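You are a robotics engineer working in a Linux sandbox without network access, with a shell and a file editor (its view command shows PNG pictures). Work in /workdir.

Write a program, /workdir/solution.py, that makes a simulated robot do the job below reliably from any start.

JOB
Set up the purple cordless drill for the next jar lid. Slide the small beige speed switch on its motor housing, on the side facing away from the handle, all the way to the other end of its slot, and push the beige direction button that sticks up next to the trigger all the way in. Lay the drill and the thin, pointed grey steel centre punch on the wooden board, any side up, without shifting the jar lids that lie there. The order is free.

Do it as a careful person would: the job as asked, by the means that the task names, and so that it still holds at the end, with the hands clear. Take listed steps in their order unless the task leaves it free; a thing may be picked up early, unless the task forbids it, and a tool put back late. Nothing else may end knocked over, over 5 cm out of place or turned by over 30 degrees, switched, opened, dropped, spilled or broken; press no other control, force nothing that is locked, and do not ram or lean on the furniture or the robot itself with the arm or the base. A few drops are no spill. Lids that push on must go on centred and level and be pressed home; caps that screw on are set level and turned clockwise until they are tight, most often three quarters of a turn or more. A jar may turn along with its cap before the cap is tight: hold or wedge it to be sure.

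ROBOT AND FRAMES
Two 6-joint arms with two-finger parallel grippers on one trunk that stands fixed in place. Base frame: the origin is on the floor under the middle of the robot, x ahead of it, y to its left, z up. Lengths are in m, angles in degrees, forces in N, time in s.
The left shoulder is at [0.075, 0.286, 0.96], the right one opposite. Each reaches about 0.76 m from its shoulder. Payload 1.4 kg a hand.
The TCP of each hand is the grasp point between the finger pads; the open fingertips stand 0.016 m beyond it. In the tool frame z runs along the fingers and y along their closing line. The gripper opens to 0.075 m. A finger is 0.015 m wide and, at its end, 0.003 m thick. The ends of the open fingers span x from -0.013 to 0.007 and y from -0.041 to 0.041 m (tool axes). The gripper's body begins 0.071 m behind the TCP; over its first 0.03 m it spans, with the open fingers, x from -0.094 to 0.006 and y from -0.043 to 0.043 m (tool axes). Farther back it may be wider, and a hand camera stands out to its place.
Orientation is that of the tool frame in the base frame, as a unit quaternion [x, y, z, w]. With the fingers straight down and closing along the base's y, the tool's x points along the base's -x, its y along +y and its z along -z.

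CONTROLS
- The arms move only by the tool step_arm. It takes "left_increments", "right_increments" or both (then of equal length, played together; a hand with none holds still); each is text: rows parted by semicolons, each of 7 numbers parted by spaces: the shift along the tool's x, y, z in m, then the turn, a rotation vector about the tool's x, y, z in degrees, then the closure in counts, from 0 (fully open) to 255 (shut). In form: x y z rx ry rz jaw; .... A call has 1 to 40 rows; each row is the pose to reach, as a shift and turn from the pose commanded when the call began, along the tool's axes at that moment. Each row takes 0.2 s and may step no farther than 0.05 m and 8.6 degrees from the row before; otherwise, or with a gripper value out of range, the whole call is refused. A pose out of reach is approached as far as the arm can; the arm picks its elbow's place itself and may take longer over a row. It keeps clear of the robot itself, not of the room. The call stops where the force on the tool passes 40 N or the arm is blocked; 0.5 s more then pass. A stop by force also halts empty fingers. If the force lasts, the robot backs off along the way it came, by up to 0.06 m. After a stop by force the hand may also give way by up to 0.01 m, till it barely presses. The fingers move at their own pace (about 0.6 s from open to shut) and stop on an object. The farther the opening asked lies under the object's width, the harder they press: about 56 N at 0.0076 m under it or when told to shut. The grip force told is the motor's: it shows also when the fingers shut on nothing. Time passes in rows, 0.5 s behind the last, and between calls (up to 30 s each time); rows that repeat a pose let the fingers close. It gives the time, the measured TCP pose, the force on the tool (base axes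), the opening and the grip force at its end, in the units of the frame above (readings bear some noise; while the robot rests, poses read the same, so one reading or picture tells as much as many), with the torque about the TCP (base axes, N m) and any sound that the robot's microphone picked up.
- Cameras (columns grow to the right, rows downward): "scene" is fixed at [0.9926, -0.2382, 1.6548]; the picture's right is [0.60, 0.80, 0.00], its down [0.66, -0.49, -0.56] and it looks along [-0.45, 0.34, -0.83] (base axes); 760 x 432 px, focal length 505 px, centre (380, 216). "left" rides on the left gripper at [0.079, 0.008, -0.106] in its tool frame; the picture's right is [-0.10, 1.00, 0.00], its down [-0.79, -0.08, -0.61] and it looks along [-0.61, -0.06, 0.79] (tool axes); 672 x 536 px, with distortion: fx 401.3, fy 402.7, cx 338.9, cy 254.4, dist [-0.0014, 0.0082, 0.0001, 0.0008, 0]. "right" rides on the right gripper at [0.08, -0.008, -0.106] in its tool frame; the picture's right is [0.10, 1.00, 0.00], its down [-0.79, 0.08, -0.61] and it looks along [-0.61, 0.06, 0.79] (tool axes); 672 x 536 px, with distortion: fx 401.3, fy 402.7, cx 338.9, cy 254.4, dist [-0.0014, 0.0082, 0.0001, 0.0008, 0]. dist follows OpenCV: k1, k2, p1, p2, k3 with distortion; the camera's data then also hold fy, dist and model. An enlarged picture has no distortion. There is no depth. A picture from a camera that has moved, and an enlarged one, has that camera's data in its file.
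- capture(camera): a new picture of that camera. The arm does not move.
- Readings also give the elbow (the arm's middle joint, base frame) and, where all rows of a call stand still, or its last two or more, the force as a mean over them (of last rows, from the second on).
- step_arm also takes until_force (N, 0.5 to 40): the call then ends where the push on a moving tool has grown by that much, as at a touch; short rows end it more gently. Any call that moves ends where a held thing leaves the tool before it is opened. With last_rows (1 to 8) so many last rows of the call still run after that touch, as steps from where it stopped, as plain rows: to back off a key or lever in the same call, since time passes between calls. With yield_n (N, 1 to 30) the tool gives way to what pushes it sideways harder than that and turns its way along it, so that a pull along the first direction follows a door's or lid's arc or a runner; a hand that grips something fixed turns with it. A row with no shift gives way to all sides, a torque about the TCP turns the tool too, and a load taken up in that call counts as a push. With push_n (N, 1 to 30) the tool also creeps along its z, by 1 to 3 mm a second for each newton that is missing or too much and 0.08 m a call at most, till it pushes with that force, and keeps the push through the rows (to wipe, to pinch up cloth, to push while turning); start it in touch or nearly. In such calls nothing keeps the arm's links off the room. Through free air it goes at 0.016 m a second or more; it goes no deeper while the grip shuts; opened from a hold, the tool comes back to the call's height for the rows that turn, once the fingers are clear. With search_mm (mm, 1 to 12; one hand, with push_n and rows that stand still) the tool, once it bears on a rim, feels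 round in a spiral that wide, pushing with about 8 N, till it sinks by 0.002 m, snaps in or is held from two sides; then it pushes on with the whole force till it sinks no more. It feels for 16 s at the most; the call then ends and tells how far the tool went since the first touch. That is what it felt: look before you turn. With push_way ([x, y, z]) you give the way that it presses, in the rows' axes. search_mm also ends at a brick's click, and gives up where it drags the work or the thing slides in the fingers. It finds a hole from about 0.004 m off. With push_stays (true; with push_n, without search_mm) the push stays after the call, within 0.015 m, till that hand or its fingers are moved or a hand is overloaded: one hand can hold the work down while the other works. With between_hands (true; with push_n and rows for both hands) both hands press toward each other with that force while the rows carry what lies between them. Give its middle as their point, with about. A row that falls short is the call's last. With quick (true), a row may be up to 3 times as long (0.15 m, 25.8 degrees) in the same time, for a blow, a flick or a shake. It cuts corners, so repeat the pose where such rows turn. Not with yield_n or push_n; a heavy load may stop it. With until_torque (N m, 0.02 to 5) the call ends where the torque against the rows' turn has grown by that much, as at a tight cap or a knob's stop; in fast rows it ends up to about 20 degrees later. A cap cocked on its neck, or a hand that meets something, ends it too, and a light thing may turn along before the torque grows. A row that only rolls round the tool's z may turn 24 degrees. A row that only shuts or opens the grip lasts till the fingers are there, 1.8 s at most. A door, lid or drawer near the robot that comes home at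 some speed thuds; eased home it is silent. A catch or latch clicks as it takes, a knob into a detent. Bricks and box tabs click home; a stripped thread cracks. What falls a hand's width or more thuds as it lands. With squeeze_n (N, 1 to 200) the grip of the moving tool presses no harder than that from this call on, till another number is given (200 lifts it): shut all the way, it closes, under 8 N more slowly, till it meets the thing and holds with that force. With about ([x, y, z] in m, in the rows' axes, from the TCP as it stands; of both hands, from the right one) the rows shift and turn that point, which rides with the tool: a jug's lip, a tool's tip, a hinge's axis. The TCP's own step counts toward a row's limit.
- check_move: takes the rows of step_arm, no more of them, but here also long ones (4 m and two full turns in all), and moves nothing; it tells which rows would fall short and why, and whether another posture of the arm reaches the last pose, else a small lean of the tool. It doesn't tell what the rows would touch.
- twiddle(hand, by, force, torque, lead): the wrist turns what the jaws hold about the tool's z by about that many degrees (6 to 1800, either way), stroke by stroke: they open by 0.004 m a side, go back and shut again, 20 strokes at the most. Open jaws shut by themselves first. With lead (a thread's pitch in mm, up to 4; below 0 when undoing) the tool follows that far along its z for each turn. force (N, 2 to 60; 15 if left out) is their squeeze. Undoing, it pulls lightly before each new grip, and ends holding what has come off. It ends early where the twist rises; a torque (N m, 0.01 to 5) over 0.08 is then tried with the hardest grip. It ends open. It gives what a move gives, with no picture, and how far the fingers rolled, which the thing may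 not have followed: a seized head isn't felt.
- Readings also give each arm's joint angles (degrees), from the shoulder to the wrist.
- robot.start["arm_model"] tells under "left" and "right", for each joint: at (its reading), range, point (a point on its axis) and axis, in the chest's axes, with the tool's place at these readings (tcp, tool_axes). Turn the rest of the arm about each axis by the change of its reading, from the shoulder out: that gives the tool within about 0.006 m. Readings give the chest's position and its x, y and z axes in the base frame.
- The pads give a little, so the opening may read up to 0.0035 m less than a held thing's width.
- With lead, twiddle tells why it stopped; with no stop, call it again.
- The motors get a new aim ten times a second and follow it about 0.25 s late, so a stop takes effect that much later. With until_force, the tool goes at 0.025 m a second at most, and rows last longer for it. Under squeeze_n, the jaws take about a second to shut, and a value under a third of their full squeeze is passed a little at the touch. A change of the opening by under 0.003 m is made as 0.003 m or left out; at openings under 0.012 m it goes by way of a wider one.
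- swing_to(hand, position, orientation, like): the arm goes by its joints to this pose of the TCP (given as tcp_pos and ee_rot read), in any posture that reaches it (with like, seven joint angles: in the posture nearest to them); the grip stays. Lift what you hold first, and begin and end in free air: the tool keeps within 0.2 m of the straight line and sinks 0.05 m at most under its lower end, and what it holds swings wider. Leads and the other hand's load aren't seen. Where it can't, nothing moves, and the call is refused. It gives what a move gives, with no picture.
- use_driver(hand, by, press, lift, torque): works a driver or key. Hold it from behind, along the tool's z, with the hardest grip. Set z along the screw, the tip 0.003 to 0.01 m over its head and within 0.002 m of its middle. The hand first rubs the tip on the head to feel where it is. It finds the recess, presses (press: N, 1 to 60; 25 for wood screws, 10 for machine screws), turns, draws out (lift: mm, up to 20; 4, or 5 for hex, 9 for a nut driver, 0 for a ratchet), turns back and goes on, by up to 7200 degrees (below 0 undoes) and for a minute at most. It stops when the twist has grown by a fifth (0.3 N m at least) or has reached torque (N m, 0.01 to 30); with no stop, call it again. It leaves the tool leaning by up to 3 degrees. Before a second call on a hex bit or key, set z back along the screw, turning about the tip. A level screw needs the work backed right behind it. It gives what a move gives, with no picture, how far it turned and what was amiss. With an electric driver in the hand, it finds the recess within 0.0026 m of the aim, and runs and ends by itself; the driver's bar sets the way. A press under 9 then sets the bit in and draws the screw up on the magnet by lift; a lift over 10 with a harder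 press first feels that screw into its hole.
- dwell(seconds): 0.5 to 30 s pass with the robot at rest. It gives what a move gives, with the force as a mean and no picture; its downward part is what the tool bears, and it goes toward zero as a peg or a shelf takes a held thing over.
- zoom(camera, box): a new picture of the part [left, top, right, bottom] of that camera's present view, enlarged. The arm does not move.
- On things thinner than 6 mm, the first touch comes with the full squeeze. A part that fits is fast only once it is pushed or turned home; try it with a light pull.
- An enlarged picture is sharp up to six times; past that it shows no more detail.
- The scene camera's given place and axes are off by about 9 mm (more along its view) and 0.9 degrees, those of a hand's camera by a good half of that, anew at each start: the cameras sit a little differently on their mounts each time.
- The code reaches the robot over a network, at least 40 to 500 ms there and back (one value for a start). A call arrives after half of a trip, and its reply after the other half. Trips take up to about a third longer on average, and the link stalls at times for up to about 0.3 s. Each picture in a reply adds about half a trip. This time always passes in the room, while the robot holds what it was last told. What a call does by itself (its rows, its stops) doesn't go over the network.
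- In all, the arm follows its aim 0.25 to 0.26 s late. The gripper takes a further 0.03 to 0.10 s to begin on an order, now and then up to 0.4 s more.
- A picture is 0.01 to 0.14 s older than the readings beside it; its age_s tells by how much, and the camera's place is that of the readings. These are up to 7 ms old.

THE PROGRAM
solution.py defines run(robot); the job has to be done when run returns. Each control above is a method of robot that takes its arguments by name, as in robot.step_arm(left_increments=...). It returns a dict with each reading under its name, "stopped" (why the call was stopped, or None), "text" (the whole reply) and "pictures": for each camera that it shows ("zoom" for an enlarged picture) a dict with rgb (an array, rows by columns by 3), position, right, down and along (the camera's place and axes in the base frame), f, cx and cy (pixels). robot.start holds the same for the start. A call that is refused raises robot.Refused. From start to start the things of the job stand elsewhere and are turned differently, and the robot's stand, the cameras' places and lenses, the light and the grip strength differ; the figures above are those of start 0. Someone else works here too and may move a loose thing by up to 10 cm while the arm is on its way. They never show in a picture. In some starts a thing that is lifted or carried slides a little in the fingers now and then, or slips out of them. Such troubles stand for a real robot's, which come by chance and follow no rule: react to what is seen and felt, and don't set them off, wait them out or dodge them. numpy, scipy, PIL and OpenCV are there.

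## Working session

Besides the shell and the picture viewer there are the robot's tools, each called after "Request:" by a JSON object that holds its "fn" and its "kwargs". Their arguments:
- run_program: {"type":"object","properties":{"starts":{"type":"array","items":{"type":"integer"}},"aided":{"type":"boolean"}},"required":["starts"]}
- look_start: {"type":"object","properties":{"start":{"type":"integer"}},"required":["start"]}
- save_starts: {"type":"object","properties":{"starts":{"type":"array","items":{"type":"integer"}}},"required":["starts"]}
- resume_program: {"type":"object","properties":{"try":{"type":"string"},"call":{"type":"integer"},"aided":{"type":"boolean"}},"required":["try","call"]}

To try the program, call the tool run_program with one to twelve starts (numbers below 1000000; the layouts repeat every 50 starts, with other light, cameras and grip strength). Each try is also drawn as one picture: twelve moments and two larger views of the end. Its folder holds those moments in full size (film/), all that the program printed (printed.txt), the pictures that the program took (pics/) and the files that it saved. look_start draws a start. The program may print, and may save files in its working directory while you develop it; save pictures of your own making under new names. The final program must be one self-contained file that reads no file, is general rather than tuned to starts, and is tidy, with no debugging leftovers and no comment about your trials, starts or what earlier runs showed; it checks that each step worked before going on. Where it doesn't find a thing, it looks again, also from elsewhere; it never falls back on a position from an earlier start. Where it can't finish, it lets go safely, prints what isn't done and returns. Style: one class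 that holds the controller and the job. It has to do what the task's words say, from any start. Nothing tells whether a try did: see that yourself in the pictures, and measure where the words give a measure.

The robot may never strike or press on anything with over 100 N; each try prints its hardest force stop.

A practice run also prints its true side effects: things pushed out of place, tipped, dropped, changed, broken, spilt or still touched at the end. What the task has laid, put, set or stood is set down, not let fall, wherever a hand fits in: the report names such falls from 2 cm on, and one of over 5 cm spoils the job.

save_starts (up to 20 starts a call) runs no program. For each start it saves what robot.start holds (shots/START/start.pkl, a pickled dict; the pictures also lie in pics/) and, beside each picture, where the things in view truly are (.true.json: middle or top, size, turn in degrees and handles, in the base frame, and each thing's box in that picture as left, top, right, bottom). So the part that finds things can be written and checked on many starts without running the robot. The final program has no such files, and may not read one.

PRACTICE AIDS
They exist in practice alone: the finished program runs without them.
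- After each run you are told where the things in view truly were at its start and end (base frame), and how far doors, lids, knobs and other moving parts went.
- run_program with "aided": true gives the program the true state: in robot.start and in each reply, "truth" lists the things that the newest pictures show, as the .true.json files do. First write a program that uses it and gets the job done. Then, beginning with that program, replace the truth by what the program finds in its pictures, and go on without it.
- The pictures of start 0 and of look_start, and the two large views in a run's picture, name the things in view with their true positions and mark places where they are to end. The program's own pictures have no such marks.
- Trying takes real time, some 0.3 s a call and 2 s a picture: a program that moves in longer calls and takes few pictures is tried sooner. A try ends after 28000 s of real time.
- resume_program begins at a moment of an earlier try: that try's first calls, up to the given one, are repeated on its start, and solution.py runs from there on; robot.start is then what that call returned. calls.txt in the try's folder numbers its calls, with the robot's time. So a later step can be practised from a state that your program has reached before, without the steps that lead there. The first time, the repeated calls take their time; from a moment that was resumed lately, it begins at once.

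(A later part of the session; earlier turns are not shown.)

```bash
cd /workdir/dev; cat src/e_find.py
```

```text
# ----------------------------------------------------------------------- finding things in a wide view

CELL = 0.004
MAP_ORIGIN = np.array([-0.1, -0.8])
MAP = MAP_ORIGIN + CELL * np.moveaxis(np.indices((300, 400)), 0, -1)


def cells_of(points):
    index = np.round((points[..., :2] - MAP_ORIGIN) / CELL).astype(np.int32)
    return np.clip(index[..., 0], 0, MAP.shape[0] - 1), np.clip(index[..., 1], 0, MAP.shape[1] - 1)


def map_points(height):
    return np.dstack([MAP, np.full(MAP.shape[:2], height)])


def area_under(*bodies):
    """The cells of the map under convex bodies, each given by its corners."""
    area = np.zeros(MAP.shape[:2], np.uint8)
    for corners in bodies:
        cv2.fillConvexPoly(area, cv2.convexHull(np.stack(cells_of(corners)[::-1], -1)), 1)
    return area > 0


def distance_to(area):
    return CELL * cv2.distanceTransform((~area).astype(np.uint8), cv2.DIST_L2, cv2.DIST_MASK_PRECISE).clip(0, 500)


def top_view(view, height):
    """The tints of the map's cells against the table's own, and which cells are in sight."""
    pixels = project(view, map_points(height))
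    tints, seen = tints_at(view, pixels, 0.5), in_sight(view, pixels)
    pale = tints[seen & (np.abs(tints[..., 2]) < 0.35)]
    if len(pale) < 100:
        return tints, np.zeros_like(seen)
    return tints - np.median(pale[pale[:, 0] >= np.percentile(pale[:, 0], 40)], axis=0), seen


def window_mean(image, half_length, half_width, yaw):
    """The mean of a map over a turned rectangle round each cell."""
    count = int(np.hypot(half_length, half_width) / CELL) + 1
    local = (CELL * (np.moveaxis(np.indices((2 * count + 1,) * 2), 0, -1) - count)) @ turn(Z, yaw)[:2, :2]
    kernel = np.clip(([half_length, half_width] - np.abs(local)) / CELL + 0.5, 0, 1).prod(-1)
    return cv2.filter2D(image.astype(np.float32), -1, kernel / kernel.sum(), borderType=cv2.BORDER_CONSTANT)


def peaks(score, least, apart):
    """The cells where a map of scores has its peaks, the highest first."""
    tops = (score >= ndimage.maximum_filter(score, int(2 * apart / CELL) + 1)) & (score > least)
    cells = []
    for cell in sorted(map(tuple, np.argwhere(tops)), key=lambda cell: -score[cell]):
        if all(length(MAP[cell] - MAP[other]) > apart for other in cells):
            cells.append(cell)
    return cells


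def edge_margin(board, points):
    """How far inside the board's outline points lie."""
    return (BOARD_HALF - np.abs((points - spot(board)) @ board[:3, :2])).min(-1)


def resting_place(view, board, point, rise):
    """Where a point seen in a view lies, if it is rise above the board or the table."""
    on_board = on_level(view.eye, point, BOARD_TOP + rise)
    if board is not None and edge_margin(board, on_board) > 0:
        return on_board
    return on_level(view.eye, point, TABLE_TOP + rise)


def ground_of(pose, half_height):
    return "wood" if pose[2, 3] - half_height > TABLE_TOP + BOARD_THICKNESS / 2 else "table"


def camera_correction(view):
    """How the camera truly stands against its given place: the least turn that meets the robot's platform and mast."""
    said = shift(*view.eye)
    parts = moved_parts(inverse(said), [PLATFORM, MAST])
    swings = np.arange(-1.8, 1.9, 0.3)
    turns = Rotation.from_rotvec(np.c_[tuple(combinations(swings, swings, (-1, 0, 1)))] @ view.axes.T, degrees=True)
    starts = search(view, parts, [make_pose(view.eye, spin) for spin in turns], np.zeros((1, 3)), 0.006, step=0.02)
    fits = [fit(view, parts, start, (12, 9, 6, 4, 3, 3), (0.012,) * 6, step=0.01) for start in [said, *starts[:12]]]
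    best = max(fits, key=lambda found: found.quality * found.seen - 0.6 * length(spin_of(found.pose)))
    return said @ inverse(best.pose) if best.quality > 0.45 else identity()


def fit_board(view, guess):
    return best_fit(view, BOARD, shift(z=[0, -0.015, 0.015]) @ guess, (25, 18, 12, 8, 6, 4, 3),
                    (0.05, 0.05, 0.012, 0.025, 0.025, 0.3), "table", 0.005)


def find_board(view):
    """The board's top: a wooden rectangle with something else all round it."""
    tints, seen = top_view(view, BOARD_TOP - 0.01)
    wood = np.clip((tints[..., 2] - 0.3) / 0.15, -1, 1) * seen
    yaws = np.arange(0, 180, 6)
    scores = []
    for yaw in yaws:
        inner, outer = BOARD_HALF + 0.01, BOARD_HALF + 0.04
        rim = window_mean(wood, *outer, yaw) * outer.prod() - window_mean(wood, *inner, yaw) * inner.prod()
        inside, outside = window_mean(wood, *BOARD_HALF, yaw), -rim / (outer.prod() - inner.prod())
        scores.append(np.maximum(inside, 0) * np.maximum(outside, 0))
    for cell in peaks(np.max(scores, 0), 0.1, 0.1)[:3]:
        centre = on_level(view.eye, np.r_[MAP[cell], BOARD_TOP - 0.01], BOARD_TOP)
        found = fit_board(view, flat(*centre, yaws[np.argmax(scores, 0)[cell]]))
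        if found.seen > 0.45 and found.quality + found.seen > 1.25:
            return flat(*on_level(view.eye, spot(found.pose), BOARD_TOP), yaw_of(found.pose))
    return None


def board_has_moved(view, board):
    """Whether a view shows the board some way from this pose."""
    start = search(view, BOARD, board @ turn(Z, np.arange(-24, 25, 3)), level_shifts(0.11, 0.01), 0.01, step=0.015)[0]
    found = fit_board(view, start)
    corners = [on_level(view.eye, apply(pose, BOARD[0].corners), BOARD_TOP) for pose in (found.pose, board)]
    return found.seen > 0.25 and found.quality > 0.55 and length(corners[0] - corners[1]).max() > 0.02


def find_lids(view, board):
    """The middles of the jar lids on the board: white discs in dark bands."""
    height = BOARD_TOP + 0.85 * LID_HEIGHT
    tints, seen = top_view(view, height)
    on_board = (edge_margin(board, on_level(view.eye, map_points(height), BOARD_TOP)) > 0.003) & seen
    if not on_board.any():
        return []
    brightness, woodiness = tints[..., 0], tints[..., 2] / np.median(tints[on_board, 2])
    sunlit = (brightness > 0.1) & (woodiness < 0.5)
    bare = ((woodiness < 0.4) | sunlit) & on_board
    banded = window_mean(bare & (brightness < -0.45), LID_RADIUS, LID_RADIUS, 0) > 0.03
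    white = window_mean(((woodiness < 0.17) | sunlit) & on_board, 0.025, 0.025, 0) > 0.2
    disc = cv2.getStructuringElement(cv2.MORPH_ELLIPSE, (int(2 * LID_RADIUS / CELL) + 1,) * 2)
    filled = cv2.filter2D(bare.astype(np.float32), -1, disc / disc.sum())
    cells = peaks(filled, 0.45, 1.7 * LID_RADIUS)
    return [np.r_[MAP[cell], BOARD_TOP] for cell in cells if white[cell] and banded[cell]]


def find_drill(view, board):
    """The drill, by its outline near something purple. It lies level, unless it has fallen across the board's edge."""
    height = TABLE_TOP + 0.05
    tints, seen = top_view(view, height)
    purple = np.clip(tints[..., 1] - 0.6 * np.abs(tints[..., 2] + 0.2) - 0.1, 0, 0.2) * seen
    for cell in peaks(window_mean(purple, 0.04, 0.04, 0), 0.01, 0.15)[:3]:
        middle = resting_place(view, board, np.r_[MAP[cell], height], 0.05) - (0.05 - DRILL_HALF_HEIGHT) * UP
        guesses = flat(*middle, np.arange(0, 360, 10)) @ shift(y=-0.03)
        ground = ground_of(guesses[0], DRILL_HALF_HEIGHT)
        starts = search(view, DRILL, guesses, level_shifts(0.08, 0.008), 0.008, ground)[:3]
        level, aslant = (best_fit(view, DRILL, starts, (14, 10, 8, 6, 4, 3, 2), (0.03, 0.03, 0.008, tilt, tilt, 0.3),
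                                  ground, 0.004) for tilt in (0.04, 0.3))
        if aslant.quality > max(level.quality + 0.07, 0.5) and aslant.seen > 0.5 and not is_level(aslant.pose):
            origin = spot(aslant.pose)
            depth = max(origin[2] - apply(aslant.pose, part.corners)[:, 2].min() for part in DRILL)
            return shift(*on_level(view.eye, origin, TABLE_TOP + depth) - origin) @ aslant.pose
        if level.quality > 0.5 and level.seen > 0.5:
            return flat(*on_level(view.eye, spot(level.pose), middle[2]), yaw_of(level.pose))
    return None


def punch_guesses(view, board):
    """Poses of thin, dark, colourless bars of about the punch's length within reach, the likeliest first."""
    height = TABLE_TOP + PUNCH_HALF_HEIGHT
    tints, seen = top_view(view, height)
    round_about = np.dstack([ndimage.median_filter(tints[::2, ::2, k], 7) for k in range(3)])
    round_about = cv2.resize(round_about, tints.shape[1::-1])
    darker, cooler = (round_about - tints)[..., 0], (round_about - tints)[..., 2]
    on_wood = np.clip(round_about[..., 2] / 0.5, 0, 1)
    colour = np.abs(tints[..., 1]) + np.abs(tints[..., 2]) * (1 - on_wood)
    bar = np.clip((1 - on_wood) * darker + on_wood * cooler, 0, 0.5) * (colour < 0.45) * seen
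    yaws = np.arange(0, 180, 7.5)
    scores = [window_mean(bar, 0.038, 0.005, yaw) - 2 * window_mean(bar, 0.075, 0.03, yaw) for yaw in yaws]
    reachable = np.any([length(MAP - arm_base(hand)[:2]) < 0.72 for hand in HANDS], 0) & (MAP[..., 0] > 0.1)
    best_yaws = yaws[np.argmax(scores, 0)]
    return [flat(*resting_place(view, board, np.r_[MAP[cell], height], PUNCH_HALF_HEIGHT), best_yaws[cell])
            for cell in peaks(np.max(scores, 0) * reachable, 0.06, 0.05)]


def punch_likeness(view, pose, ground):
    """How much a pose shows a punch: a plain, dark shank and a sharply edged point, with even ground all round."""
    points, normals, _, _ = contour(view, PUNCH, pose, 0.0015, ground)
    blur = 0.0003 / pixel_size(view, spot(pose))
    lines = project(view, points[:, None] + normals[:, None] * np.arange(-0.0015, 0.0101, 0.0005)[:, None])
    tints, seen = tints_at(view, lines, blur) * TINT_WEIGHTS, in_sight(view, lines).all(1)
    x, y, _ = apply(inverse(pose), points).T
    stretches = [(side * y > 0) & (np.abs(x - middle) < half)
                 for middle, half in ((0, 0.026), (0.052, 0.012)) for side in (1, -1)] + [x < -0.03, x > 0.064]
    stretches = np.array(stretches) & seen
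    if not stretches[:2].any(1).all():
        return 0.0
    around = np.array([np.median(tints[stretch if stretch.any() else stretches[count % 2], -9:].mean(1), 0)
                       for count, stretch in enumerate(stretches)])
    edges = length(tints[:, 2:7] - tints[:, :5]).max(1)
    point = np.mean([min(np.median(edges[stretch]) / 0.3, 1) if stretch.any() else 0.3 for stretch in stretches[2:4]])
    top = np.dstack(np.broadcast_arrays(np.arange(-22, 25, 1.5), np.arange(-3, 3.1, 1.5)[:, None], 4)) / 1000
    shank = tints_at(view, project(view, apply(pose, top)), blur) * TINT_WEIGHTS
    lettering = min(np.abs(np.diff(shank[..., 0], axis=1)).mean() / 0.08, 1)
    toward_ground = unit((np.array(TINTS[ground]) - TINTS["steel"]) * TINT_WEIGHTS)
    contrast = around @ toward_ground - np.percentile(shank @ toward_ground, 30)
    sides = np.clip(contrast[:4] / max(contrast.max(), 0.4), 0, 1).reshape(2, 2).min(1).sum()
    unevenness = np.sort(length(around - np.median(around, 0)))[-2:].mean() / max(np.median(contrast), 0.5)
    return (sides + point - lettering - min(unevenness, 1)) / 3


def fit_punch(view, guess, radius, turns=(0,)):
    """The punch near a guess that is turned by any of these angles."""
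    ground = ground_of(guess, PUNCH_HALF_HEIGHT)
    guesses = guess @ turn(Z, np.arange(-12, 13, 3))
    start = search(view, PUNCH[:1], guesses, level_shifts(radius, 0.002), 0.002, ground, 0.003)[0]
    shank = fit(view, PUNCH[:1], start, (3, 2, 1.5, 1, 1), (0.01, 0.01, 0.002, 0.01, 0.01, 0.2), ground, 0.001)
    along = np.arange(-0.01, 0.011, 0.002)
    ends = [shank.pose @ turn(Z, angle) @ shift(x=along) for angle in turns]
    qualities = np.array([[punch_likeness(view, pose, ground) for pose in poses] for poses in ends]) - 5 * np.abs(along)
    end = qualities.mean(1).argmax()
    return SimpleNamespace(pose=ends[end][qualities[end].argmax()], seen=shank.seen, quality=qualities[end].max())


def bare_table(view):
    """Which cells of the map show the bare table top, and which are in sight."""
    tints, seen = top_view(view, TABLE_TOP)
    brightness, purple, warmth = np.moveaxis(tints, -1, 0)
    bright = (brightness > -1.0) & (brightness > ndimage.grey_closing(brightness, 13) - 0.45)
    return seen & bright & (np.abs(purple) < 0.15) & (np.abs(warmth) < 0.22), seen


def table_outline(bare):
    """The convex area that the largest patch of bare table spans."""
    labels, count = ndimage.label(ndimage.binary_opening(bare, iterations=4))
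    if not count:
        return np.zeros_like(bare)
    return area_under(MAP[labels == 1 + np.bincount(labels.ravel())[1:].argmax()])


# ------------------------------------------------------------------------ measuring in a hand's view


def fit_fingertips(view, tool):
    """Where the open fingertips are seen, against where the hand's camera should see them."""
    parts = gripper_parts(FULL_OPENING)
    across = np.arange(-0.014, 0.0141, 0.001)
    shifts = np.c_[tuple(combinations(across, across, np.arange(-0.02, 0.0201, 0.002)))] @ view.axes.T
    start = search(view, parts, [tool], shifts, 0.0012, step=0.002)[0]
    return fit(view, parts, start, (2, 1.5, 1, 0.7, 0.7), (0.01, 0.01, 0.01, 1e-5, 1e-5, 1e-5), step=0.0007)


def fit_drill_near(view, guess, radius):
    """The drill near a guess. A fit can stick with just one end met, so a poor one is rocked about each end."""
    ground = ground_of(guess, DRILL_HALF_HEIGHT)
    settings = (6, 5, 4, 3, 2, 1.5, 1, 1), (0.02, 0.02, 0.02, 0.06, 0.06, 0.15), ground
    rise, yaw = combinations((0, -0.01, 0.01), (0, -6, 6))
    starts = search(view, DRILL_BODY, guess @ flat(0, 0, rise, yaw), level_shifts(radius, 0.004), 0.004, ground)[:2]
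    best = best_fit(view, DRILL_BODY, [guess, *starts], *settings)
    rocking = np.array([end @ turn(axis, angle) @ inverse(end) for end in shift(0, [0.06, -0.1], 0.03)
                        for axis in (X, Y, Z) for angle in (-4, 4)])
    for _ in range(2):
        if best.quality < 0.52:
            best = best_fit(view, DRILL_BODY, [best.pose, *(best.pose @ rocking)], *settings)
    return best


def drill_tints(view, drill, points):
    """How bright and how beige rows of points on the drill (in mm) look; nan where they are hidden."""
    pixels = project(view, apply(drill, points / 1000))
    tints = np.where(in_sight(view, pixels)[..., None], tints_at(view, pixels, 1.0), np.nan)
    return tints[..., 0], tints[..., 2] - tints[..., 1]


def button_area(view, drill):
    """How much (mm²) shows of the direction button, which sinks into the housing but for a corner when it is in."""
    x, y = np.meshgrid(np.arange(-8, 14.1), np.arange(10, 33.1))
    tints = np.array(drill_tints(view, drill, np.dstack([x, y, np.full_like(x, 21.5)])))
    around, middle = (x > -2) & (y > 23), (np.abs(x - 6) < 4) & (y > 26)
    if np.isnan(tints[:, around]).mean() > 0.2:
        raise RuntimeError("can't see the direction button")
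    brighter, beiger = tints - np.nanpercentile(tints, 30, (1, 2), keepdims=True)
    patches = ndimage.label((brighter > 0.15) & (beiger > 0.55) & around)[0]
    return np.sum(np.isin(patches, patches[middle]) & (patches > 0))


def switch_position(view, drill):
    """How far (mm) the speed switch is from the front end of its slot."""
    x, z = np.meshgrid(np.arange(-10, 29.6, 0.5), (-3, 0, 3))
    profile = drill_tints(view, drill, np.dstack([x, np.full_like(x, 92.1), z]))[1].mean(0)
    places = np.arange(-3, SWITCH_TRAVEL + 3.1, 0.25)
    on_plate = np.abs(x[0] - (14.2 - places[:, None])) < 8
    hidden = np.isnan(profile).mean() > 0.4
    contrast = [0.0 if hidden else np.nanmean(profile[on]) - np.nanmean(profile[~on]) for on in on_plate]
    if max(contrast) < 0.3:
        raise RuntimeError("can't see the speed switch")
    return places[np.argmax(contrast)]
```

```bash
cd /workdir/dev; cat src/g_job.py
```

```text
# ------------------------------------------------------------------------------------------- the job

FREE, LOADED, GENTLE = 0.035, 0.018, 0.008  # the length of a row
NEAR, CLOSE = 0.045, 0.018  # how far back along its fingers a hand takes its closer looks
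SHORTFALL = 0.005  # an outstretched hand sags toward its shoulder by about this much more than is read
HOLD_FORCE = 20
PRESS_FORCES = (12, 18, 24, 30)
SLIDE_FORCES = (12, 17, 22, 27, 32)
BUTTON_CORNER = 20  # mm²
MOST_STEPS, MOST_VAIN_SURVEYS = 18, 3


def stepped(ways, stride):
    """Rows no longer than stride through the same number of poses for each hand."""
    rows = []
    for starts, ends in zip(ways.swapaxes(0, 1), ways.swapaxes(0, 1)[1:]):
        longest = max(length(spot(ends - starts)).max(), 0.28 * length(spin_of(inverse(starts) @ ends)).max())
        shares = np.linspace(0, 1, int(longest / stride) + 2)[1:]
        rows.append([between(start, end, shares) for start, end in zip(starts, ends)])
    return np.concatenate(rows, 1)


class DrillJob:
    """Controls the robot and does the job: look, plan, do one step, and look again."""

    def __init__(self, robot):
        self.robot = robot
        self.troubles = (RuntimeError, ValueError, robot.Refused)
        self.readings = robot.start
        self.skew = {hand: identity() for hand in HANDS}  # how each wrist is truly turned against its reading
        self.command = {hand: self.read(hand) for hand in HANDS}
        self.trim = {hand: identity() for hand in HANDS}  # how each hand's command lies against its aim
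        self.opening = {hand: FULL_OPENING for hand in HANDS}
        self.mount = {}  # how far each hand's camera sits from its given place, in the tool frame
        self.scene_correction = None
        self.scene = SimpleNamespace(board=None, lids=[], poses={}, failures={hand: [] for hand in HANDS},
                                     obstacles=fixed_obstacles())
        self.at_work = {}  # the thing that each hand is near
        self.doubts = []  # poses in which a closer look didn't find the thing
        self.vain_surveys = 0
        self.button_in = False
        self.switch_start = None  # where the speed switch was first seen
        self.switch_way = -1  # the way that it has to go, along the drill's x
        self.switch_over = False

    # ---- moving

    def read(self, hand):
        """The tool's pose as the motors tell it."""
        return make_pose(self.readings[hand + "_tcp_pos"], Rotation.from_quat(self.readings[hand + "_ee_rot"]))

    def tool(self, hand):
        """The tool's pose, set right by what its camera has shown."""
        return self.read(hand) @ self.skew[hand]

    def aim(self, hand):
        return self.command[hand] @ inverse(self.trim[hand])

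    def arm(self, hand):
        return arm_balls(hand, self.read(hand), self.opening[hand])

    def settle(self, hand):
        """Count further moves from where friction has left the hand."""
        self.trim[hand] = inverse(self.tool(hand)) @ self.command[hand]

    def renew_command(self, hand):
        """Command a free hand to stay where it is; after a row that fell short its command is only roughly known."""
        with suppress(self.robot.Refused):
            pose = self.read(hand)
            self.readings = self.robot.swing_to(hand=hand, position=list(self.readings[hand + "_tcp_pos"]),
                                                orientation=list(self.readings[hand + "_ee_rot"]),
                                                like=list(self.readings[hand + "_joint angles"]))
            self.command[hand] = pose
        self.settle(hand)

    def play(self, commands):
        """One call with rows of commanded poses; keeps track of where the commands have got to."""
        increments = {}
        for hand, poses in commands.items():
            steps, closure = inverse(self.command[hand]) @ poses, round(255 * (1 - self.opening[hand] / FULL_OPENING))
            increments[hand + "_increments"] = "; ".join(" ".join(f"{value:.5f}" for value in row) + f" {closure}"
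                                                         for row in np.c_[spot(steps), np.degrees(spin_of(steps))])
        self.readings = self.robot.step_arm(**increments)
        if self.readings["stopped"]:
            for hand in HANDS:
                self.command[hand] = self.read(hand)
                self.settle(hand)
            raise RuntimeError(f"a move was stopped: {self.readings['stopped']}")
        short = re.search(r"out of reach.*?row (\d+)", self.readings["text"])
        self.command.update({hand: poses[int(short[1]) - 1 if short else -1] for hand, poses in commands.items()})
        if short:
            raise RuntimeError("an arm couldn't follow its way")

    def move(self, ways, stride):
        """Aim one hand or both through poses."""
        aims = stepped(np.array([[self.aim(hand), *way] for hand, way in ways.items()]), stride)
        rows = stepped(np.array([[self.command[hand], *within_reach(hand, way @ self.trim[hand])]
                                 for hand, way in zip(ways, aims)]), FREE)
        for first in range(0, rows.shape[1], 40):
            self.play(dict(zip(ways, rows[:, first:first + 40])))

    def sweep(self, hand, way, stride):
        """A long move, over which the friction that the hand stood under is forgotten."""
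        self.trim[hand] = inverse(self.skew[hand])
        self.move({hand: way}, stride)

    def set_opening(self, hand, opening):
        if opening != self.opening[hand]:
            self.opening[hand] = opening
            self.play({hand: self.command[hand][None]})

    def reach(self, hand, goal, stride, tolerance):
        """Bring a free hand to a pose. The soft arm stops short, so what is left is commanded again."""
        for count in range(4):
            self.move({hand: [goal]}, stride)
            self.settle(hand)
            missing = length(spot(goal - self.tool(hand)))
            if missing < tolerance + 0.0005 * count or missing > 0.03:
                break
        if missing > tolerance + 0.006:
            raise RuntimeError(f"the {hand} hand stays {1000 * missing:.0f} mm off its aim")

    def travel(self, hand, goal):
        """Take a free hand to about a pose, clear of the things and of the other arm."""
        if length(goal - self.tool(hand)).max() > 0.2 or length(spot(goal - self.tool(hand))) > 0.03:
            self.sweep(hand, plan_travel(self.scene, hand, self.tool(hand), goal, self.opening[hand],
                                         self.arm(OTHER[hand])), FREE)
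            self.settle(hand)

    def touch_down(self, hand, depth=0.003):
        """Lower a hand till it, or what it holds, rests on what is under it, and leave it aiming so much deeper."""
        stalled = 0
        for _ in range(50):
            height = self.read(hand)[2, 3]
            if height - self.command[hand][2, 3] > (0.008 if stalled >= 2 else 0.025):
                self.sweep(hand, [shift(z=-depth) @ self.tool(hand)], GENTLE)
                return
            self.move({hand: [shift(z=-0.005) @ self.aim(hand)]}, GENTLE)
            stalled = stalled + 1 if height - self.read(hand)[2, 3] < 0.002 else 0
        raise RuntimeError(f"the {hand} hand finds nothing to rest on")

    # ---- looking

    def view_of(self, camera, picture):
        """A picture with its camera set right and the robot marked as hidden."""
        if camera == "scene":
            view = make_view(picture, identity() if self.scene_correction is None else self.scene_correction)
        else:
            tool = self.tool(camera)
            view = make_view(picture, tool @ shift(*-self.mount.get(camera, np.zeros(3))) @ inverse(self.read(camera)))
            hide_parts(view, gripper_parts(self.readings[camera + "_width"]), tool, 6 if camera in self.mount else 30)
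        for hand in HANDS:
            if camera == "scene" or hand != camera and hand not in self.at_work:
                hide_balls(view, self.arm(hand))
        if camera == "scene" and self.scene_correction is not None:
            hide_parts(view, [PLATFORM, MAST], identity(), 3)
        return view

    def capture(self, camera):
        return self.view_of(camera, self.robot.capture(camera=camera)["pictures"][camera])

    def close_up(self, camera, view, point):
        """A sharp view of what lies round a point."""
        if camera != "scene":
            return view
        size = np.array(view.hidden.shape[::-1])
        half = np.array([0.11, 0.08]) / pixel_size(view, point)
        middle = np.clip(project(view, point), half, size - half)
        box = np.r_[middle - half, middle + half].astype(int).tolist()
        return self.view_of(camera, self.robot.zoom(camera=camera, box=box)["pictures"]["zoom"])

    def park(self, choice):
        """Take both arms out of the fixed camera's way, to their first or their second choice of places."""
        eye = np.array(self.robot.start["pictures"]["scene"]["position"])
        for hand in sorted(HANDS, key=lambda hand: -OUTWARD[hand] * self.tool(hand)[1, 3]):
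            poses = parking_poses(hand, eye)
            elsewhere = poses[length(spot(poses - poses[0])) > 0.15]
            self.skew[hand] = identity()
            self.renew_command(hand)
            self.travel(hand, (poses, elsewhere)[choice][0])
            self.set_opening(hand, FULL_OPENING)

    def viewpoints(self):
        """Ever more views of the table: from the fixed camera with the arms out of its way, then from the hands."""
        for choice in (0, 1):
            self.park(choice)
            if self.scene_correction is None:
                self.scene_correction = camera_correction(self.capture("scene"))
            yield "scene", self.capture("scene")
        for hand in HANDS:
            for heading, radius in ((-40, 0.3), (-10, 0.3), (20, 0.3), (-45, 0.45), (-15, 0.45), (15, 0.45)):
                place = shift(*arm_base(hand)[:2], 1.0) @ turn(Z, OUTWARD[hand] * heading) @ shift(x=radius)
                self.travel(hand, place @ pointing(0, 100 * (radius - 0.45)))
                yield hand, self.capture(hand)
            self.park(0)

    def punch_credit(self, guess):
        """A bar needs less proof where the punch should be, and more far from there or where it has been doubted."""
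        credit = -0.1 * sum(length(spot(guess - pose)) < 0.03 for pose in self.doubts)
        if "punch" in self.scene.poses:
            away = length(spot(guess - self.scene.poses["punch"]))
            credit += np.interp(away, (0.03, 0.04, 0.15, 0.16), (0.12, 0, 0, -0.1))
        return credit

    def find_punch(self, camera, view, board):
        """The bar that looks most like the punch; failing that, the punch's last pose if that is out of sight."""
        known = [self.scene.poses["punch"]] if "punch" in self.scene.poses else []
        best, best_quality = None, 0.5
        for guess in sorted(punch_guesses(view, board) + known, key=self.punch_credit, reverse=True)[:12]:
            found = fit_punch(self.close_up(camera, view, spot(guess)), guess, 0.02, (0, 180))
            if found.seen > 0.5 and found.quality + self.punch_credit(guess) > best_quality:
                centre = resting_place(view, board, spot(found.pose), PUNCH_HALF_HEIGHT)
                best, best_quality = flat(*centre, yaw_of(found.pose)), found.quality + self.punch_credit(guess)
            if best_quality > 0.62:
                break
        if best is None and known and camera == "scene":
            if not in_sight(view, project(view, apply(known[0], PUNCH_THING.balls[:, :3]))).all():
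                return known[0]
        return best

    def doubt(self, thing, pose):
        """From close by, the thing wasn't at this pose."""
        self.doubts.append(pose)
        self.scene.poses.pop(thing.name, None)

    def survey(self):
        """Find the board, the lids, the drill and the punch, and where the table is free."""
        board = drill = punch = None
        views = []
        for camera, view in self.viewpoints():
            views.append(view)
            board = find_board(view) if board is None else board
            drill = find_drill(view, board) if drill is None else drill
            if drill is not None:
                hide_parts(view, DRILL, drill, 2)
            if board is not None:
                punch = self.find_punch(camera, view, board) if punch is None else punch
            missing = [name for name, pose in (("board", board), ("drill", drill), ("punch", punch)) if pose is None]
            if not missing:
                self.park(0)
                self.scene = make_scene(self.scene, views, board, drill, punch)
                return
        self.vain_surveys += 1
        self.doubts.clear()
        self.scene.poses = {name: pose for name, pose in self.scene.poses.items() if name not in missing}
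        raise RuntimeError("can't find the " + " and the ".join(missing))

    def calibrate(self, hand):
        """Find out how a hand's camera sits, from where it sees its own fingertips."""
        if hand in self.mount:
            return
        best_quality = 0.5
        for pose in poses_before_bare_table(self.scene, hand):
            self.travel(hand, pose)
            tool = self.tool(hand)
            found = fit_fingertips(make_view(self.robot.capture(camera=hand)["pictures"][hand], identity()), tool)
            if found.quality > best_quality:
                best_quality, self.mount[hand] = found.quality, spot(inverse(tool) @ found.pose)
            if best_quality > 0.75:
                break
        if hand not in self.mount:
            raise RuntimeError(f"can't make out the {hand} fingertips")

    def look_from(self, hand, thing, guess, tool, back):
        """Look at a thing from so far back along the fingers from a tool pose in its frame.

        That the thing seems tilted against the guess tells how the wrist is skewed.
        """
        self.reach(hand, guess @ tool @ shift(z=-back), LOADED, 0.001 + back / 15)
        view = self.capture(hand)
        found = thing.fit(view, guess, 0.036 if back == STANDOFF else 0.012)
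        if found.quality < thing.least_quality[back != STANDOFF] or found.seen < 0.25:
            self.doubt(thing, guess)
            raise RuntimeError(f"the {thing.name} isn't where it was seen")
        now = self.tool(hand)
        tilt = Rotation.from_rotvec(np.cross(found.pose[:3, 2], guess[:3, 2]))
        righting = make_pose(spot(now), tilt) @ shift(*-spot(now))
        self.skew[hand] = self.skew[hand] @ inverse(now) @ righting @ now
        self.settle(hand)
        return SimpleNamespace(pose=righting @ found.pose, view=view, pose_in_view=found.pose)

    def approach(self, hand, thing, tool, opening):
        """Bring a hand near a tool pose in a thing's frame, guided by its camera; returns the last look."""
        self.calibrate(hand)
        pose = self.scene.poses[thing.name]
        self.at_work[hand] = thing
        self.travel(hand, pose @ tool @ shift(z=-STANDOFF))
        self.set_opening(hand, opening)
        pose = self.look_from(hand, thing, pose, tool, STANDOFF).pose
        return self.look_from(hand, thing, pose, tool, NEAR)

    def check_board(self, carry):
        """Before a thing is set down, make sure that the board is still where it was."""
        view = self.capture("scene")
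        for pose in hanging_poses(carry.thing, carry.grip, self.tool(carry.hand)):
            hide_parts(view, carry.thing.parts, pose, 6)
        if board_has_moved(view, self.scene.board):
            raise RuntimeError("the board has been moved")

    # ---- handling

    def holds(self, hand):
        return self.readings[hand + "_width"] > 0.004 and self.readings[hand + "_grip_force"] > 5

    def take(self, hand, thing, tool):
        """Grip a thing with this tool pose in its frame; returns the thing's pose."""
        pose = self.approach(hand, thing, tool, thing.opening).pose
        self.reach(hand, shift(z=thing.hover) @ pose @ tool, GENTLE, 0.002)
        if thing.hover:
            self.touch_down(hand, 0.011)
        self.set_opening(hand, 0.0)
        if not thing.held_width[0] < self.readings[hand + "_width"] < thing.held_width[1]:
            self.doubt(thing, pose)
            raise RuntimeError(f"the fingers missed the {thing.name}")
        return pose

    def withdraw(self):
        """Set down what the hands hold, and draw them back along their fingers."""
        while self.at_work:
            hand, thing = self.at_work.popitem()
            if self.holds(hand):
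                with suppress(*self.troubles):
                    self.touch_down(hand)
                with suppress(*self.troubles):
                    self.set_opening(hand, np.clip(self.readings[hand + "_width"] + 0.016, thing.release, FULL_OPENING))
            with suppress(*self.troubles):
                self.move({hand: [self.tool(hand) @ shift(z=-STANDOFF)]}, LOADED)

    def bear(self, carry, start, end):
        """Lead a gripped thing between two places on its route, with the arm braced against its weight."""
        places = np.linspace(start, end, int(6 * abs(end - start)) + 2)[1:]
        tools = tool_of(carry.grip, on_route(carry.route, places))
        loads = carry.load * np.clip(3 * np.minimum(places, 3 - places), 0, 1)
        centres = apply(hanging_poses(carry.thing, carry.grip, tools)[:, 0], carry.thing.mass_centre)
        self.sweep(carry.hand, bent(carry.hand, tools, np.outer(loads, UP), centres), LOADED)
        if not self.holds(carry.hand):
            raise RuntimeError(f"the {carry.thing.name} slipped out of the fingers")
        if length(spot(self.tool(carry.hand) - tools[-1])[:2]) > 0.035:
            raise RuntimeError(f"the {carry.thing.name} didn't get to where it was led")

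    def carry(self, carry):
        """Take a thing and bring it down on its goal; if anything gets in the way, back to where it was."""
        hand, thing, grip, route = carry.hand, carry.thing, carry.grip, carry.route
        tool = tool_on(grip, route[0, 4])
        pose = self.take(hand, thing, tool)
        error = stance_of(grip, pose, route[0, 4]) - route[0]
        error[2:4] = (apply(self.tool(hand), grip.pinch)[2] - route[0, 2], (error[3] + 180) % 360 - 180)
        route[:2] += error
        route[2:, :2] += SHORTFALL * unit(route[3, :2] - arm_base(hand)[:2])
        route[3, 2] += 0.008
        try:
            self.bear(carry, 0, 2)
            if carry.load:
                self.check_board(carry)
            self.bear(carry, 2, 3)
        except RuntimeError:
            if self.holds(hand):
                places = np.linspace(0, 3, 31)
                self.bear(carry, places[length(on_route(route, places)[:, :3] - spot(self.tool(hand))).argmin()], 0)
            else:
                self.scene.poses[thing.name] = shift(*spot(self.tool(hand))[:2] - route[0, :2]) @ pose
            raise
        self.scene.poses[thing.name] = carry.goal

    def press_button(self):
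        """Push the direction button with shut fingers, ever harder till it is seen to be in."""
        plan = plan_press(self.scene, self.scene.poses["drill"])
        hand, tool = plan.hand, plan.tool
        seen = self.approach(hand, DRILL_THING, tool, 0.0)
        for force in PRESS_FORCES:
            if button_area(seen.view, seen.pose_in_view) < BUTTON_CORNER:
                break
            drill = self.look_from(hand, DRILL_THING, seen.pose, tool, CLOSE).pose
            above, pushed = drill @ tool @ shift(z=-0.005), shift(z=-BUTTON_TRAVEL / 1000) @ drill @ tool
            self.reach(hand, above, GENTLE, 0.001)
            self.move({hand: [pushed, bent(hand, pushed, -force * UP, apply(pushed, FINGERTIP))]}, GENTLE)
            self.move({hand: [pushed, above]}, GENTLE)
            seen = self.look_from(hand, DRILL_THING, drill, tool, NEAR)
        if button_area(seen.view, seen.pose_in_view) >= BUTTON_CORNER:
            raise RuntimeError("the direction button didn't go in")
        self.button_in = True

    def switch_is_over(self, seen, pushes):
        """Whether the switch has run the length of its slot. Each push allows for a little more misreading."""
        position = switch_position(seen.view, seen.pose_in_view)
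        if self.switch_start is None:
            self.switch_start, self.switch_way = position, -1 if position < SWITCH_TRAVEL / 2 else 1
        return SWITCH_TRAVEL - abs(position - self.switch_start) < 0.2 + 0.45 * pushes

    def slide_switch(self):
        """One hand holds the drill down; the other pushes the speed switch, ever harder till it is seen to be over."""
        way = self.switch_way
        plan = plan_slide(self.scene, self.scene.poses["drill"], way)
        hand, holder, tool = plan.hand, OTHER[plan.hand], plan.tool
        self.calibrate(hand)
        self.take(holder, DRILL_THING, tool_on(FROM_BATTERY, plan.hold_tilt))
        gripping = self.aim(holder)
        holding = bent(holder, gripping, -HOLD_FORCE * UP)
        self.move({holder: [holding]}, GENTLE)
        seen = self.approach(hand, DRILL_THING, tool, 0.0)
        self.switch_over = self.switch_is_over(seen, 0)
        for pushes, force in enumerate(SLIDE_FORCES, 1):
            if self.switch_over or self.switch_way != way:
                break
            drill = self.look_from(hand, DRILL_THING, seen.pose, tool, CLOSE).pose
            beside, start, end = drill @ shift([0, 0, 0.016 * way], [0.003, 0, 0]) @ tool
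            point, lean = apply(drill, (0.014, 0.09, 0)), -(1 + force / 6) * drill[:3, 1]
            push = way * force * drill[:3, 0] + lean
            self.reach(hand, beside, GENTLE, 0.001)
            self.move({hand: [bent(hand, start, lean / 2, point), bent(hand, end, push, point)],
                       holder: [holding, bent(holder, holding, -0.5 * push, point)]}, GENTLE)
            self.move({hand: [end, beside], holder: [holding, holding]}, GENTLE)
            seen = self.look_from(hand, DRILL_THING, drill, tool, NEAR)
            self.switch_over = self.switch_is_over(seen, pushes)
        self.move({holder: [gripping]}, GENTLE)
        if not self.switch_over and self.switch_way == way:
            raise RuntimeError("the speed switch didn't go over")

    # ---- deciding

    def left_to_do(self):
        steps = {"slide the speed switch": self.switch_over, "push the direction button": self.button_in}
        for thing in (DRILL_THING, PUNCH_THING):
            pose = self.scene.poses.get(thing.name)
            placed = pose is not None and np.isfinite(goal_risk(self.scene, thing, pose))
            steps[f"lay the {thing.name} on the board"] = placed
        return [step for step, done in steps.items() if not done]

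    def do_next_step(self):
        """Do what comes next in the scene as it is now; returns False if nothing is left."""
        scene, work = self.scene, (not self.button_in, 0 if self.switch_over else self.switch_way)
        plan = plan_drill(scene, *work) if goal_risk(scene, PUNCH_THING, scene.poses["punch"]) < 12 else None
        if plan is None or plan.cost > HOPELESS / 2:
            unhindered = plan_drill(without(scene, PUNCH_THING), *work)
            if plan is None or unhindered.cost < plan.cost - 20:
                self.carry(plan_punch(scene, unhindered))
                return True
        if plan.cost >= NO_WAY:
            raise RuntimeError("found no way to handle the drill")
        if plan.first:
            self.carry(plan.first)
        elif not self.button_in:
            self.press_button()
        elif not self.switch_over:
            self.slide_switch()
        elif plan.last:
            self.carry(plan.last)
        else:
            return False
        return True

    def run(self):
        for _ in range(MOST_STEPS):
            try:
                self.survey()
                if not self.do_next_step():
                    break
            except self.troubles as trouble:
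                print(f"Trouble: {trouble}.")
                for hand in self.at_work:
                    self.scene.failures[hand].append(self.tool(hand))
            self.withdraw()
            if self.vain_surveys == MOST_VAIN_SURVEYS:
                break
        undone = self.left_to_do()
        print("Not done: " + ", ".join(undone) + "." if undone else "The job is done.")


def run(robot):
    DrillJob(robot).run()
```

```bash
cd /workdir/dev; cat t77.py; cat t74.py; cat t65.py; ls -la /tmp/views.pkl
```

```text
from lib import *
V=pickle.load(open('/tmp/views.pkl','rb'))
for name,view,board,L,d,P in V:
    e=[round(1000*length(L-l).min()) for l in find_lids(view,board)]
    if len(e)!=2 or max(e)>12: print('lids',name,e,d is None)
    if P is not None:
        G=punch_guesses(view,board); k=[k for k,g in enumerate(G) if length(spot(g-P))<0.045]
        vis=in_sight(view,project(view,spot(P)))
        if vis and (not k or k[0]>4): print('punch',name,k,len(G))
    view.blurs={}
# a labelled set of scene views for the lids: (name, view, board, true lids, drill)
from t64 import *
def prep(c):
    p,balls,B,D,P=load(c); C=camera_correction(mk(p,balls)); out=[]
    pics=[p]
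    if c[0]=='r':
        F=sorted(glob.glob(f'/workdir/runs/{c[1]}/pics/*scene.png'),key=lambda f:int(os.path.basename(f).split('_')[0])); pics.append(loadpic(F[-1]))
    for k,p in enumerate(pics):
        v=mk(p,balls,C); b=find_board(v)
        if b is None or B is None: continue
        d=find_drill(v,b)
        if d is not None: hide_parts(v,DRILL,d,2)
        bb=b@turn(Z,180*(b[:3,0]@B[:3,0]<0)); v.blurs={}
        out.append((f'{c[1]}'+'e'*k,v,b,apply(bb,[[.065,-.041,0],[.157,.063,0]]),d,P if k==0 else None))
    return out
if __name__=='__main__': pickle.dump(sum(Pool(2).map(prep,cases(),4),[]),open('/tmp/views.pkl','wb'))
from t64 import *
def corr(view):
    said = shift(*view.eye)
    parts=moved_parts(inverse(said), [PLATFORM, MAST])
    across,down=combinations((0,-1.3,1.3),(0,-1.3,1.3))
    starts=[make_pose(view.eye,Rotation.from_rotvec(view.axes@np.radians([a,b,0]))) for a,b in zip(across,down)]
    out=[fit(view,parts,s,(30, 20, 14, 10, 6, 4, 3),(0.009, 0.009, 0.009, 0.012, 0.012, 0.012),'table',0.01) for s in starts]
    return [(o.quality,o.seen,said@inverse(o.pose)) for o in out]
bad=[('s',32),('s',104),('s',117),('s',155),('s',185),('s',197),('s',198),('r','030_start140565'),('r','030_start607855'),('r','031_start555308')]
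if __name__=='__main__':
  ims=[]
  for c in bad:
    p,balls,B,D,P=load(c); R=corr(mk(p,balls)); q,s,C=max(R,key=lambda r:r[0])
    v=mk(p,balls,C); Q.clear(); b=find_board(v); qb=max(q[1] for q in Q); d=find_drill(v,b)
    print(c,np.round([r[0] for r in R],2),round(s,2),'qb',round(qb,2),None if b is None else (spot(b-B)[:2]*1000).round(),(spot(d-D)[:2]*1000).round(),np.degrees(spin_of(C)).round(1))
    v=mk(p,balls); v2=make_view(p,C); v2.hidden=v.hidden
    ims.append(draw(v2,[([PLATFORM,MAST],identity()),(BOARD,flat(*spot(B)[:2],BOARD_TOP,yaw_of(B)))]))
  ims=[cv2.resize(i,(760,432)) for i in ims]
  cv2.imwrite('../view/t65.png',np.vstack([np.hstack(ims[i:i+2]) for i in range(0,10,2)])[...,::-1])
-rw-r--r-- 1 agent agent 365360712 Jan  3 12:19 /tmp/views.pkl
```

```bash
cd /workdir/dev; cp -r src bak/src_ctx10a; sed -n 1,225p src/c_vision.py
```

```text
# ------------------------------------------------------------------------- fitting shapes to pictures

# A tint is (log brightness, purpleness, warmth), against the table top.
TINT_OF_LOG_RGB = np.array([[1 / 3, 1 / 3, 1 / 3], [1, -2, 1], [1, 0, -1]], np.float32)
TINT_WEIGHTS = np.array([1.0, 1.5, 1.2])
TINTS = {"table": (0, 0, 0), "purple": (-1.0, 0.6, -0.3), "black": (-1.5, 0, 0), "grey": (-0.45, 0, 0.1),
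         "beige": (-0.2, -0.2, 0.6), "wood": (-0.8, -0.1, 1.0), "steel": (-1.0, 0, 0), "unknown": (np.nan,) * 3}


def solid(tint, points):
    """A convex part of a thing, from its corners in mm."""
    hull = ConvexHull(np.asarray(points, float) / 1000)
    face, corner = np.nonzero(hull.neighbors > np.arange(len(hull.neighbors))[:, None])
    ends = np.c_[hull.simplices[face, (corner + 1) % 3], hull.simplices[face, (corner + 2) % 3]]
    return SimpleNamespace(tint=tint, corners=hull.points[hull.vertices], faces=hull.equations,
                           planes=np.unique(hull.equations.round(6), axis=0), edges=hull.points[ends],
                           edge_faces=np.c_[face, hull.neighbors[face, corner]])


def moved_parts(pose, parts):
    return [solid(part.tint, 1000 * apply(pose, part.corners)) for part in parts]


def block(x, y, z, rounding=0.0):
    """The corners of a box with rounded edges, from its ranges along the axes."""
    bevels = np.c_[tuple(combinations((0, 1), (0, 1), (0, 1)))][1:]
    signs = 2 * np.c_[tuple(combinations((0, 1), (0, 1), (0, 1)))] - 1
    corners = np.c_[tuple(combinations(x, y, z))]
    return (corners[:, None] + rounding * signs[:, None] * (unit(bevels) - 1)).reshape(-1, 3)


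def lathe(profile, y=0.0, sides=24):
    """A body turned about a line along x, from (x, radius) pairs."""
    angles = np.arange(sides) * 2 * np.pi / sides
    return [(x, y + radius * np.cos(a), radius * np.sin(a)) for x, radius in profile for a in angles]


def loft(sections):
    """A body along y, from oval sections (y, rear x, front x, half height)."""
    angles = np.arange(20) * np.pi / 10
    return [((rear + front + (front - rear) * np.cos(a)) / 2, y, half * np.sin(a))
            for y, rear, front, half in sections for a in angles]


def outline(part, eye, step):
    """Evenly spaced points on a part's outline as seen from eye, and their outward normals."""
    facing = part.faces[:, :3] @ eye + part.faces[:, 3] > 0
    start, end = part.edges[facing[part.edge_faces[:, 0]] != facing[part.edge_faces[:, 1]]].swapaxes(0, 1)
    lengths = length(end - start)
    along = np.arange(step / 2, lengths.sum(), step)
    edge = np.minimum(np.searchsorted(np.cumsum(lengths), along), len(lengths) - 1)
    points = end[edge] + (start - end)[edge] * ((np.cumsum(lengths)[edge] - along) / lengths[edge])[:, None]
    normals = unit(np.cross((end - start)[edge], points - eye))
    return points, normals * np.sign(np.sum(normals * (points - part.corners.mean(0)), 1))[:, None]


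def entry(part, eye, points):
    """At which share of the way from eye to each point the ray enters the part; inf if it misses."""
    slopes = (points - eye) @ part.planes[:, :3].T
    shares = -(part.planes[:, :3] @ eye + part.planes[:, 3]) / np.where(np.abs(slopes) < 1e-12, 1e-12, slopes)
    enters = np.where(slopes < 0, shares, -np.inf).max(1)
    return np.where(enters < np.where(slopes >= 0, shares, np.inf).min(1), enters, np.inf)


def contour(view, parts, pose, step, ground):
    """The visible edges of a thing: points, normals, the change of tint across them, and their part."""
    eye = apply(inverse(pose), view.eye)
    outlines = [outline(part, eye, step) for part in parts]
    points, normals = (np.vstack(side) for side in zip(*outlines))
    owner = np.repeat(np.arange(len(parts)), [len(found) for found, _ in outlines])
    inside = np.array([entry(part, eye, points - 0.0005 * normals) for part in parts])
    outside = np.array([entry(part, eye, points + 0.0005 * normals) for part in parts])
    tints = np.array([TINTS[part.tint] for part in parts])
    beyond = np.where(np.isfinite(outside.min(0))[:, None], tints[outside.argmin(0)], TINTS[ground])
    change = (beyond - tints[owner]) * TINT_WEIGHTS
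    keep = (inside.argmin(0) == owner) & np.isfinite(inside.min(0)) & (length(change) > 0.2)
    keep &= (outside.min(0) - 1) * length(points - eye) > -0.004
    return apply(pose, points[keep]), normals[keep] @ pose[:3, :3].T, unit(change[keep]) * TINT_WEIGHTS, owner[keep]


def make_view(picture, correction):
    """A picture with its camera, which is moved by correction from where it is said to be."""
    axes = Rotation.from_matrix(np.array([picture["right"], picture["down"], picture["along"]], float).T)
    camera = correction @ make_pose(picture["position"], axes)
    return SimpleNamespace(rgb=picture["rgb"], eye=spot(camera), axes=camera[:3, :3], lens=picture.get("dist"),
                           focal=np.array([picture["f"], picture.get("fy", picture["f"])]),
                           centre=np.array([picture["cx"], picture["cy"]]) - 0.5,
                           hidden=np.zeros(picture["rgb"].shape[:2], np.uint8), blurs={})


def project(view, points):
    """The pixels at which points are seen."""
    local = (points - view.eye) @ view.axes
    plane = local[..., :2] / np.maximum(local[..., 2:], 1e-3)
    if view.lens is not None:
        k1, k2, p1, p2, k3 = view.lens
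        x, y = plane[..., 0], plane[..., 1]
        r = np.minimum(x * x + y * y, 2)
        radial = 1 + r * (k1 + r * (k2 + r * k3))
        plane = np.stack([x * radial + 2 * p1 * x * y + p2 * (r + 2 * x * x),
                          y * radial + 2 * p2 * x * y + p1 * (r + 2 * y * y)], -1)
    return np.clip(plane * view.focal + view.centre, -2e4, 2e4)


def on_level(eye, points, height):
    """Where the rays from eye through points meet a level plane."""
    return eye + (points - eye) * (height - eye[..., 2:]) / np.minimum((points - eye)[..., 2:], -1e-3)


def pixel_size(view, point):
    return length(point - view.eye) / view.focal[0]


def hide_parts(view, parts, pose, margin):
    """Mark what a thing covers as hidden, with a margin in pixels."""
    for part in parts:
        hull = cv2.convexHull(project(view, apply(pose, part.corners)).astype(np.int32))
        cv2.fillConvexPoly(view.hidden, hull, 1)
        cv2.polylines(view.hidden, [hull], True, 1, 2 * margin + 1)


def hide_balls(view, balls):
    for ball, pixel in zip(balls, project(view, balls[:, :3])):
        depth = (ball[:3] - view.eye) @ view.axes[:, 2]
        if depth > 0.5 * length(ball[:3] - view.eye):
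            radius = (ball[3] + 0.012) * view.focal[0] * length(ball[:3] - view.eye) / depth**2
            cv2.circle(view.hidden, tuple(pixel.astype(int).tolist()), int(radius), 1, -1)


def in_sight(view, pixels):
    column, row = np.moveaxis(np.round(pixels).astype(int), -1, 0)
    height, width = view.hidden.shape
    inside = (column >= 0) & (column < width) & (row >= 0) & (row < height)
    return inside & (view.hidden[np.clip(row, 0, height - 1), np.clip(column, 0, width - 1)] == 0)


def blurred(view, blur):
    blur = max(round(2 * blur) / 2, 0.5)
    if blur not in view.blurs:
        view.blurs[blur] = cv2.GaussianBlur(view.rgb.astype(np.float32) + 14, (0, 0), blur)
    return view.blurs[blur]


def tints_at(view, pixels, blur):
    return np.log(sample(blurred(view, blur), pixels)) @ TINT_OF_LOG_RGB.T


def sample(image, pixels):
    pixels = pixels.astype(np.float32)
    return cv2.remap(image, pixels[..., 0], pixels[..., 1], cv2.INTER_LINEAR, borderMode=cv2.BORDER_REPLICATE)


def find_edges(view, points, normals, changes, span):
    """How far along its normal the best edge lies from each point, its strength, and what is in sight."""
    pixels = project(view, points)
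    across = (project(view, points + 1e-3 * normals) - pixels) * 1e3
    scale = np.median(length(across))
    pitch = max(span / 14, 0.5 / scale)
    count = max(int(span / pitch), 4)
    offsets = np.arange(-count - 1, count + 2) * pitch
    lines = pixels[:, None] + across[:, None] * offsets[:, None]
    colours = sample(blurred(view, 0.8 * pitch * scale), lines)
    level = (cv2.GaussianBlur(colours, (25, 1), 5, borderType=cv2.BORDER_REPLICATE) + colours.mean(1)[:, None]) / 2
    slopes = np.einsum("ijk,ik->ij", (colours[:, 2:] - colours[:, :-2]) / level[:, 1:-1], changes @ TINT_OF_LOG_RGB)
    offsets = offsets[1:-1]
    best = np.clip((slopes * np.exp(-0.75 * (offsets / (count * pitch))**2)).argmax(1), 1, len(offsets) - 2)
    before, top, after = (slopes[np.arange(len(points)), best + k] for k in (-1, 0, 1))
    peak = (top >= before) & (top >= after) & (top > 0)
    refined = np.where(peak, 0.5 * (before - after) / np.minimum(before - 2 * top + after, -1e-9), 0)
    seen = in_sight(view, lines[:, 0]) & in_sight(view, lines[:, -1])
    return offsets[best] + pitch * refined, np.where(peak & seen, top, 0), seen


def fit(view, parts, pose, spans, play, ground="table", step=0.002):
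    """Move a thing till its edges lie on the picture's.

    spans: how far (mm) edges are looked for in each round. play: how far the first guess may be off,
    along x, y, z (m) and about them (rad). The result's quality is the share of the edges in sight
    that were met, and seen is the share that is in sight.
    """
    guess, prior = pose, np.diag(np.asarray(play, float)**-2)
    for span in np.asarray(spans) / 1000:
        points, normals, changes, _ = contour(view, parts, pose, step, ground)
        if len(points) < 10:
            return SimpleNamespace(pose=guess, quality=0.0, seen=0.0)
        offsets, strengths, seen = find_edges(view, points, normals, changes, span)
        pixel = pixel_size(view, points.mean(0))
        slopes = np.c_[normals, np.cross(points - spot(pose), normals)]
        so_far = np.r_[spot(pose) - spot(guess), spin_of(pose @ inverse(guess))]
        move = np.zeros(6)
        for share in (1.0, 0.6, 0.4, 0.3):
            spread = max(span * share, 0.8 * pixel)
            weights = np.clip(strengths / 0.15, 0, 1) * np.exp(-0.5 * ((offsets - slopes @ move) / spread)**2)
            weighted = slopes.T * weights / (3 * spread)**2
            move = np.linalg.solve(weighted @ slopes + prior, weighted @ offsets - prior @ so_far)
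        pose = make_pose(spot(pose) + move[:3], Rotation.from_rotvec(move[3:]) * Rotation.from_matrix(pose[:3, :3]))
    met = (np.abs(offsets - slopes @ move) < max(0.0005, pixel)) & (strengths > 0.05)
    return SimpleNamespace(pose=pose, quality=met.sum() / max(seen.sum(), 1), seen=seen.mean())


def best_fit(view, parts, starts, *settings):
    return max((fit(view, parts, start, *settings) for start in starts), key=lambda found: found.quality)


def search(view, parts, guesses, shifts, grain, ground="table", step=0.008):
    """Each guess, moved by the shift that gives the most contrast across its edges; the best first."""
    found = []
    for guess in guesses:
        points, normals, changes, _ = contour(view, parts, guess, step, ground)
        blur = 0.5 * grain / pixel_size(view, points.mean(0))
        pixels = project(view, points + shifts[:, None])
        across = project(view, points + 0.8 * grain * normals) - project(view, points)
        steps = tints_at(view, pixels + across, blur) - tints_at(view, pixels - across, blur)
        seen = in_sight(view, pixels)
        contrast = np.clip(np.einsum("ijk,jk->ij", steps, changes), -0.3, 0.5) * seen
        scores = contrast.sum(1) / np.maximum(seen.sum(1), 0.7 * len(points) + 1)
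        found.append((scores.max(), shift(*shifts[scores.argmax()]) @ guess))
    return [pose for _, pose in sorted(found, key=lambda item: -item[0])]


def level_shifts(radius, grain):
    steps = np.arange(-radius, radius + grain / 2, grain)
    return np.c_[tuple(combinations(steps, steps, [0.0]))]
```

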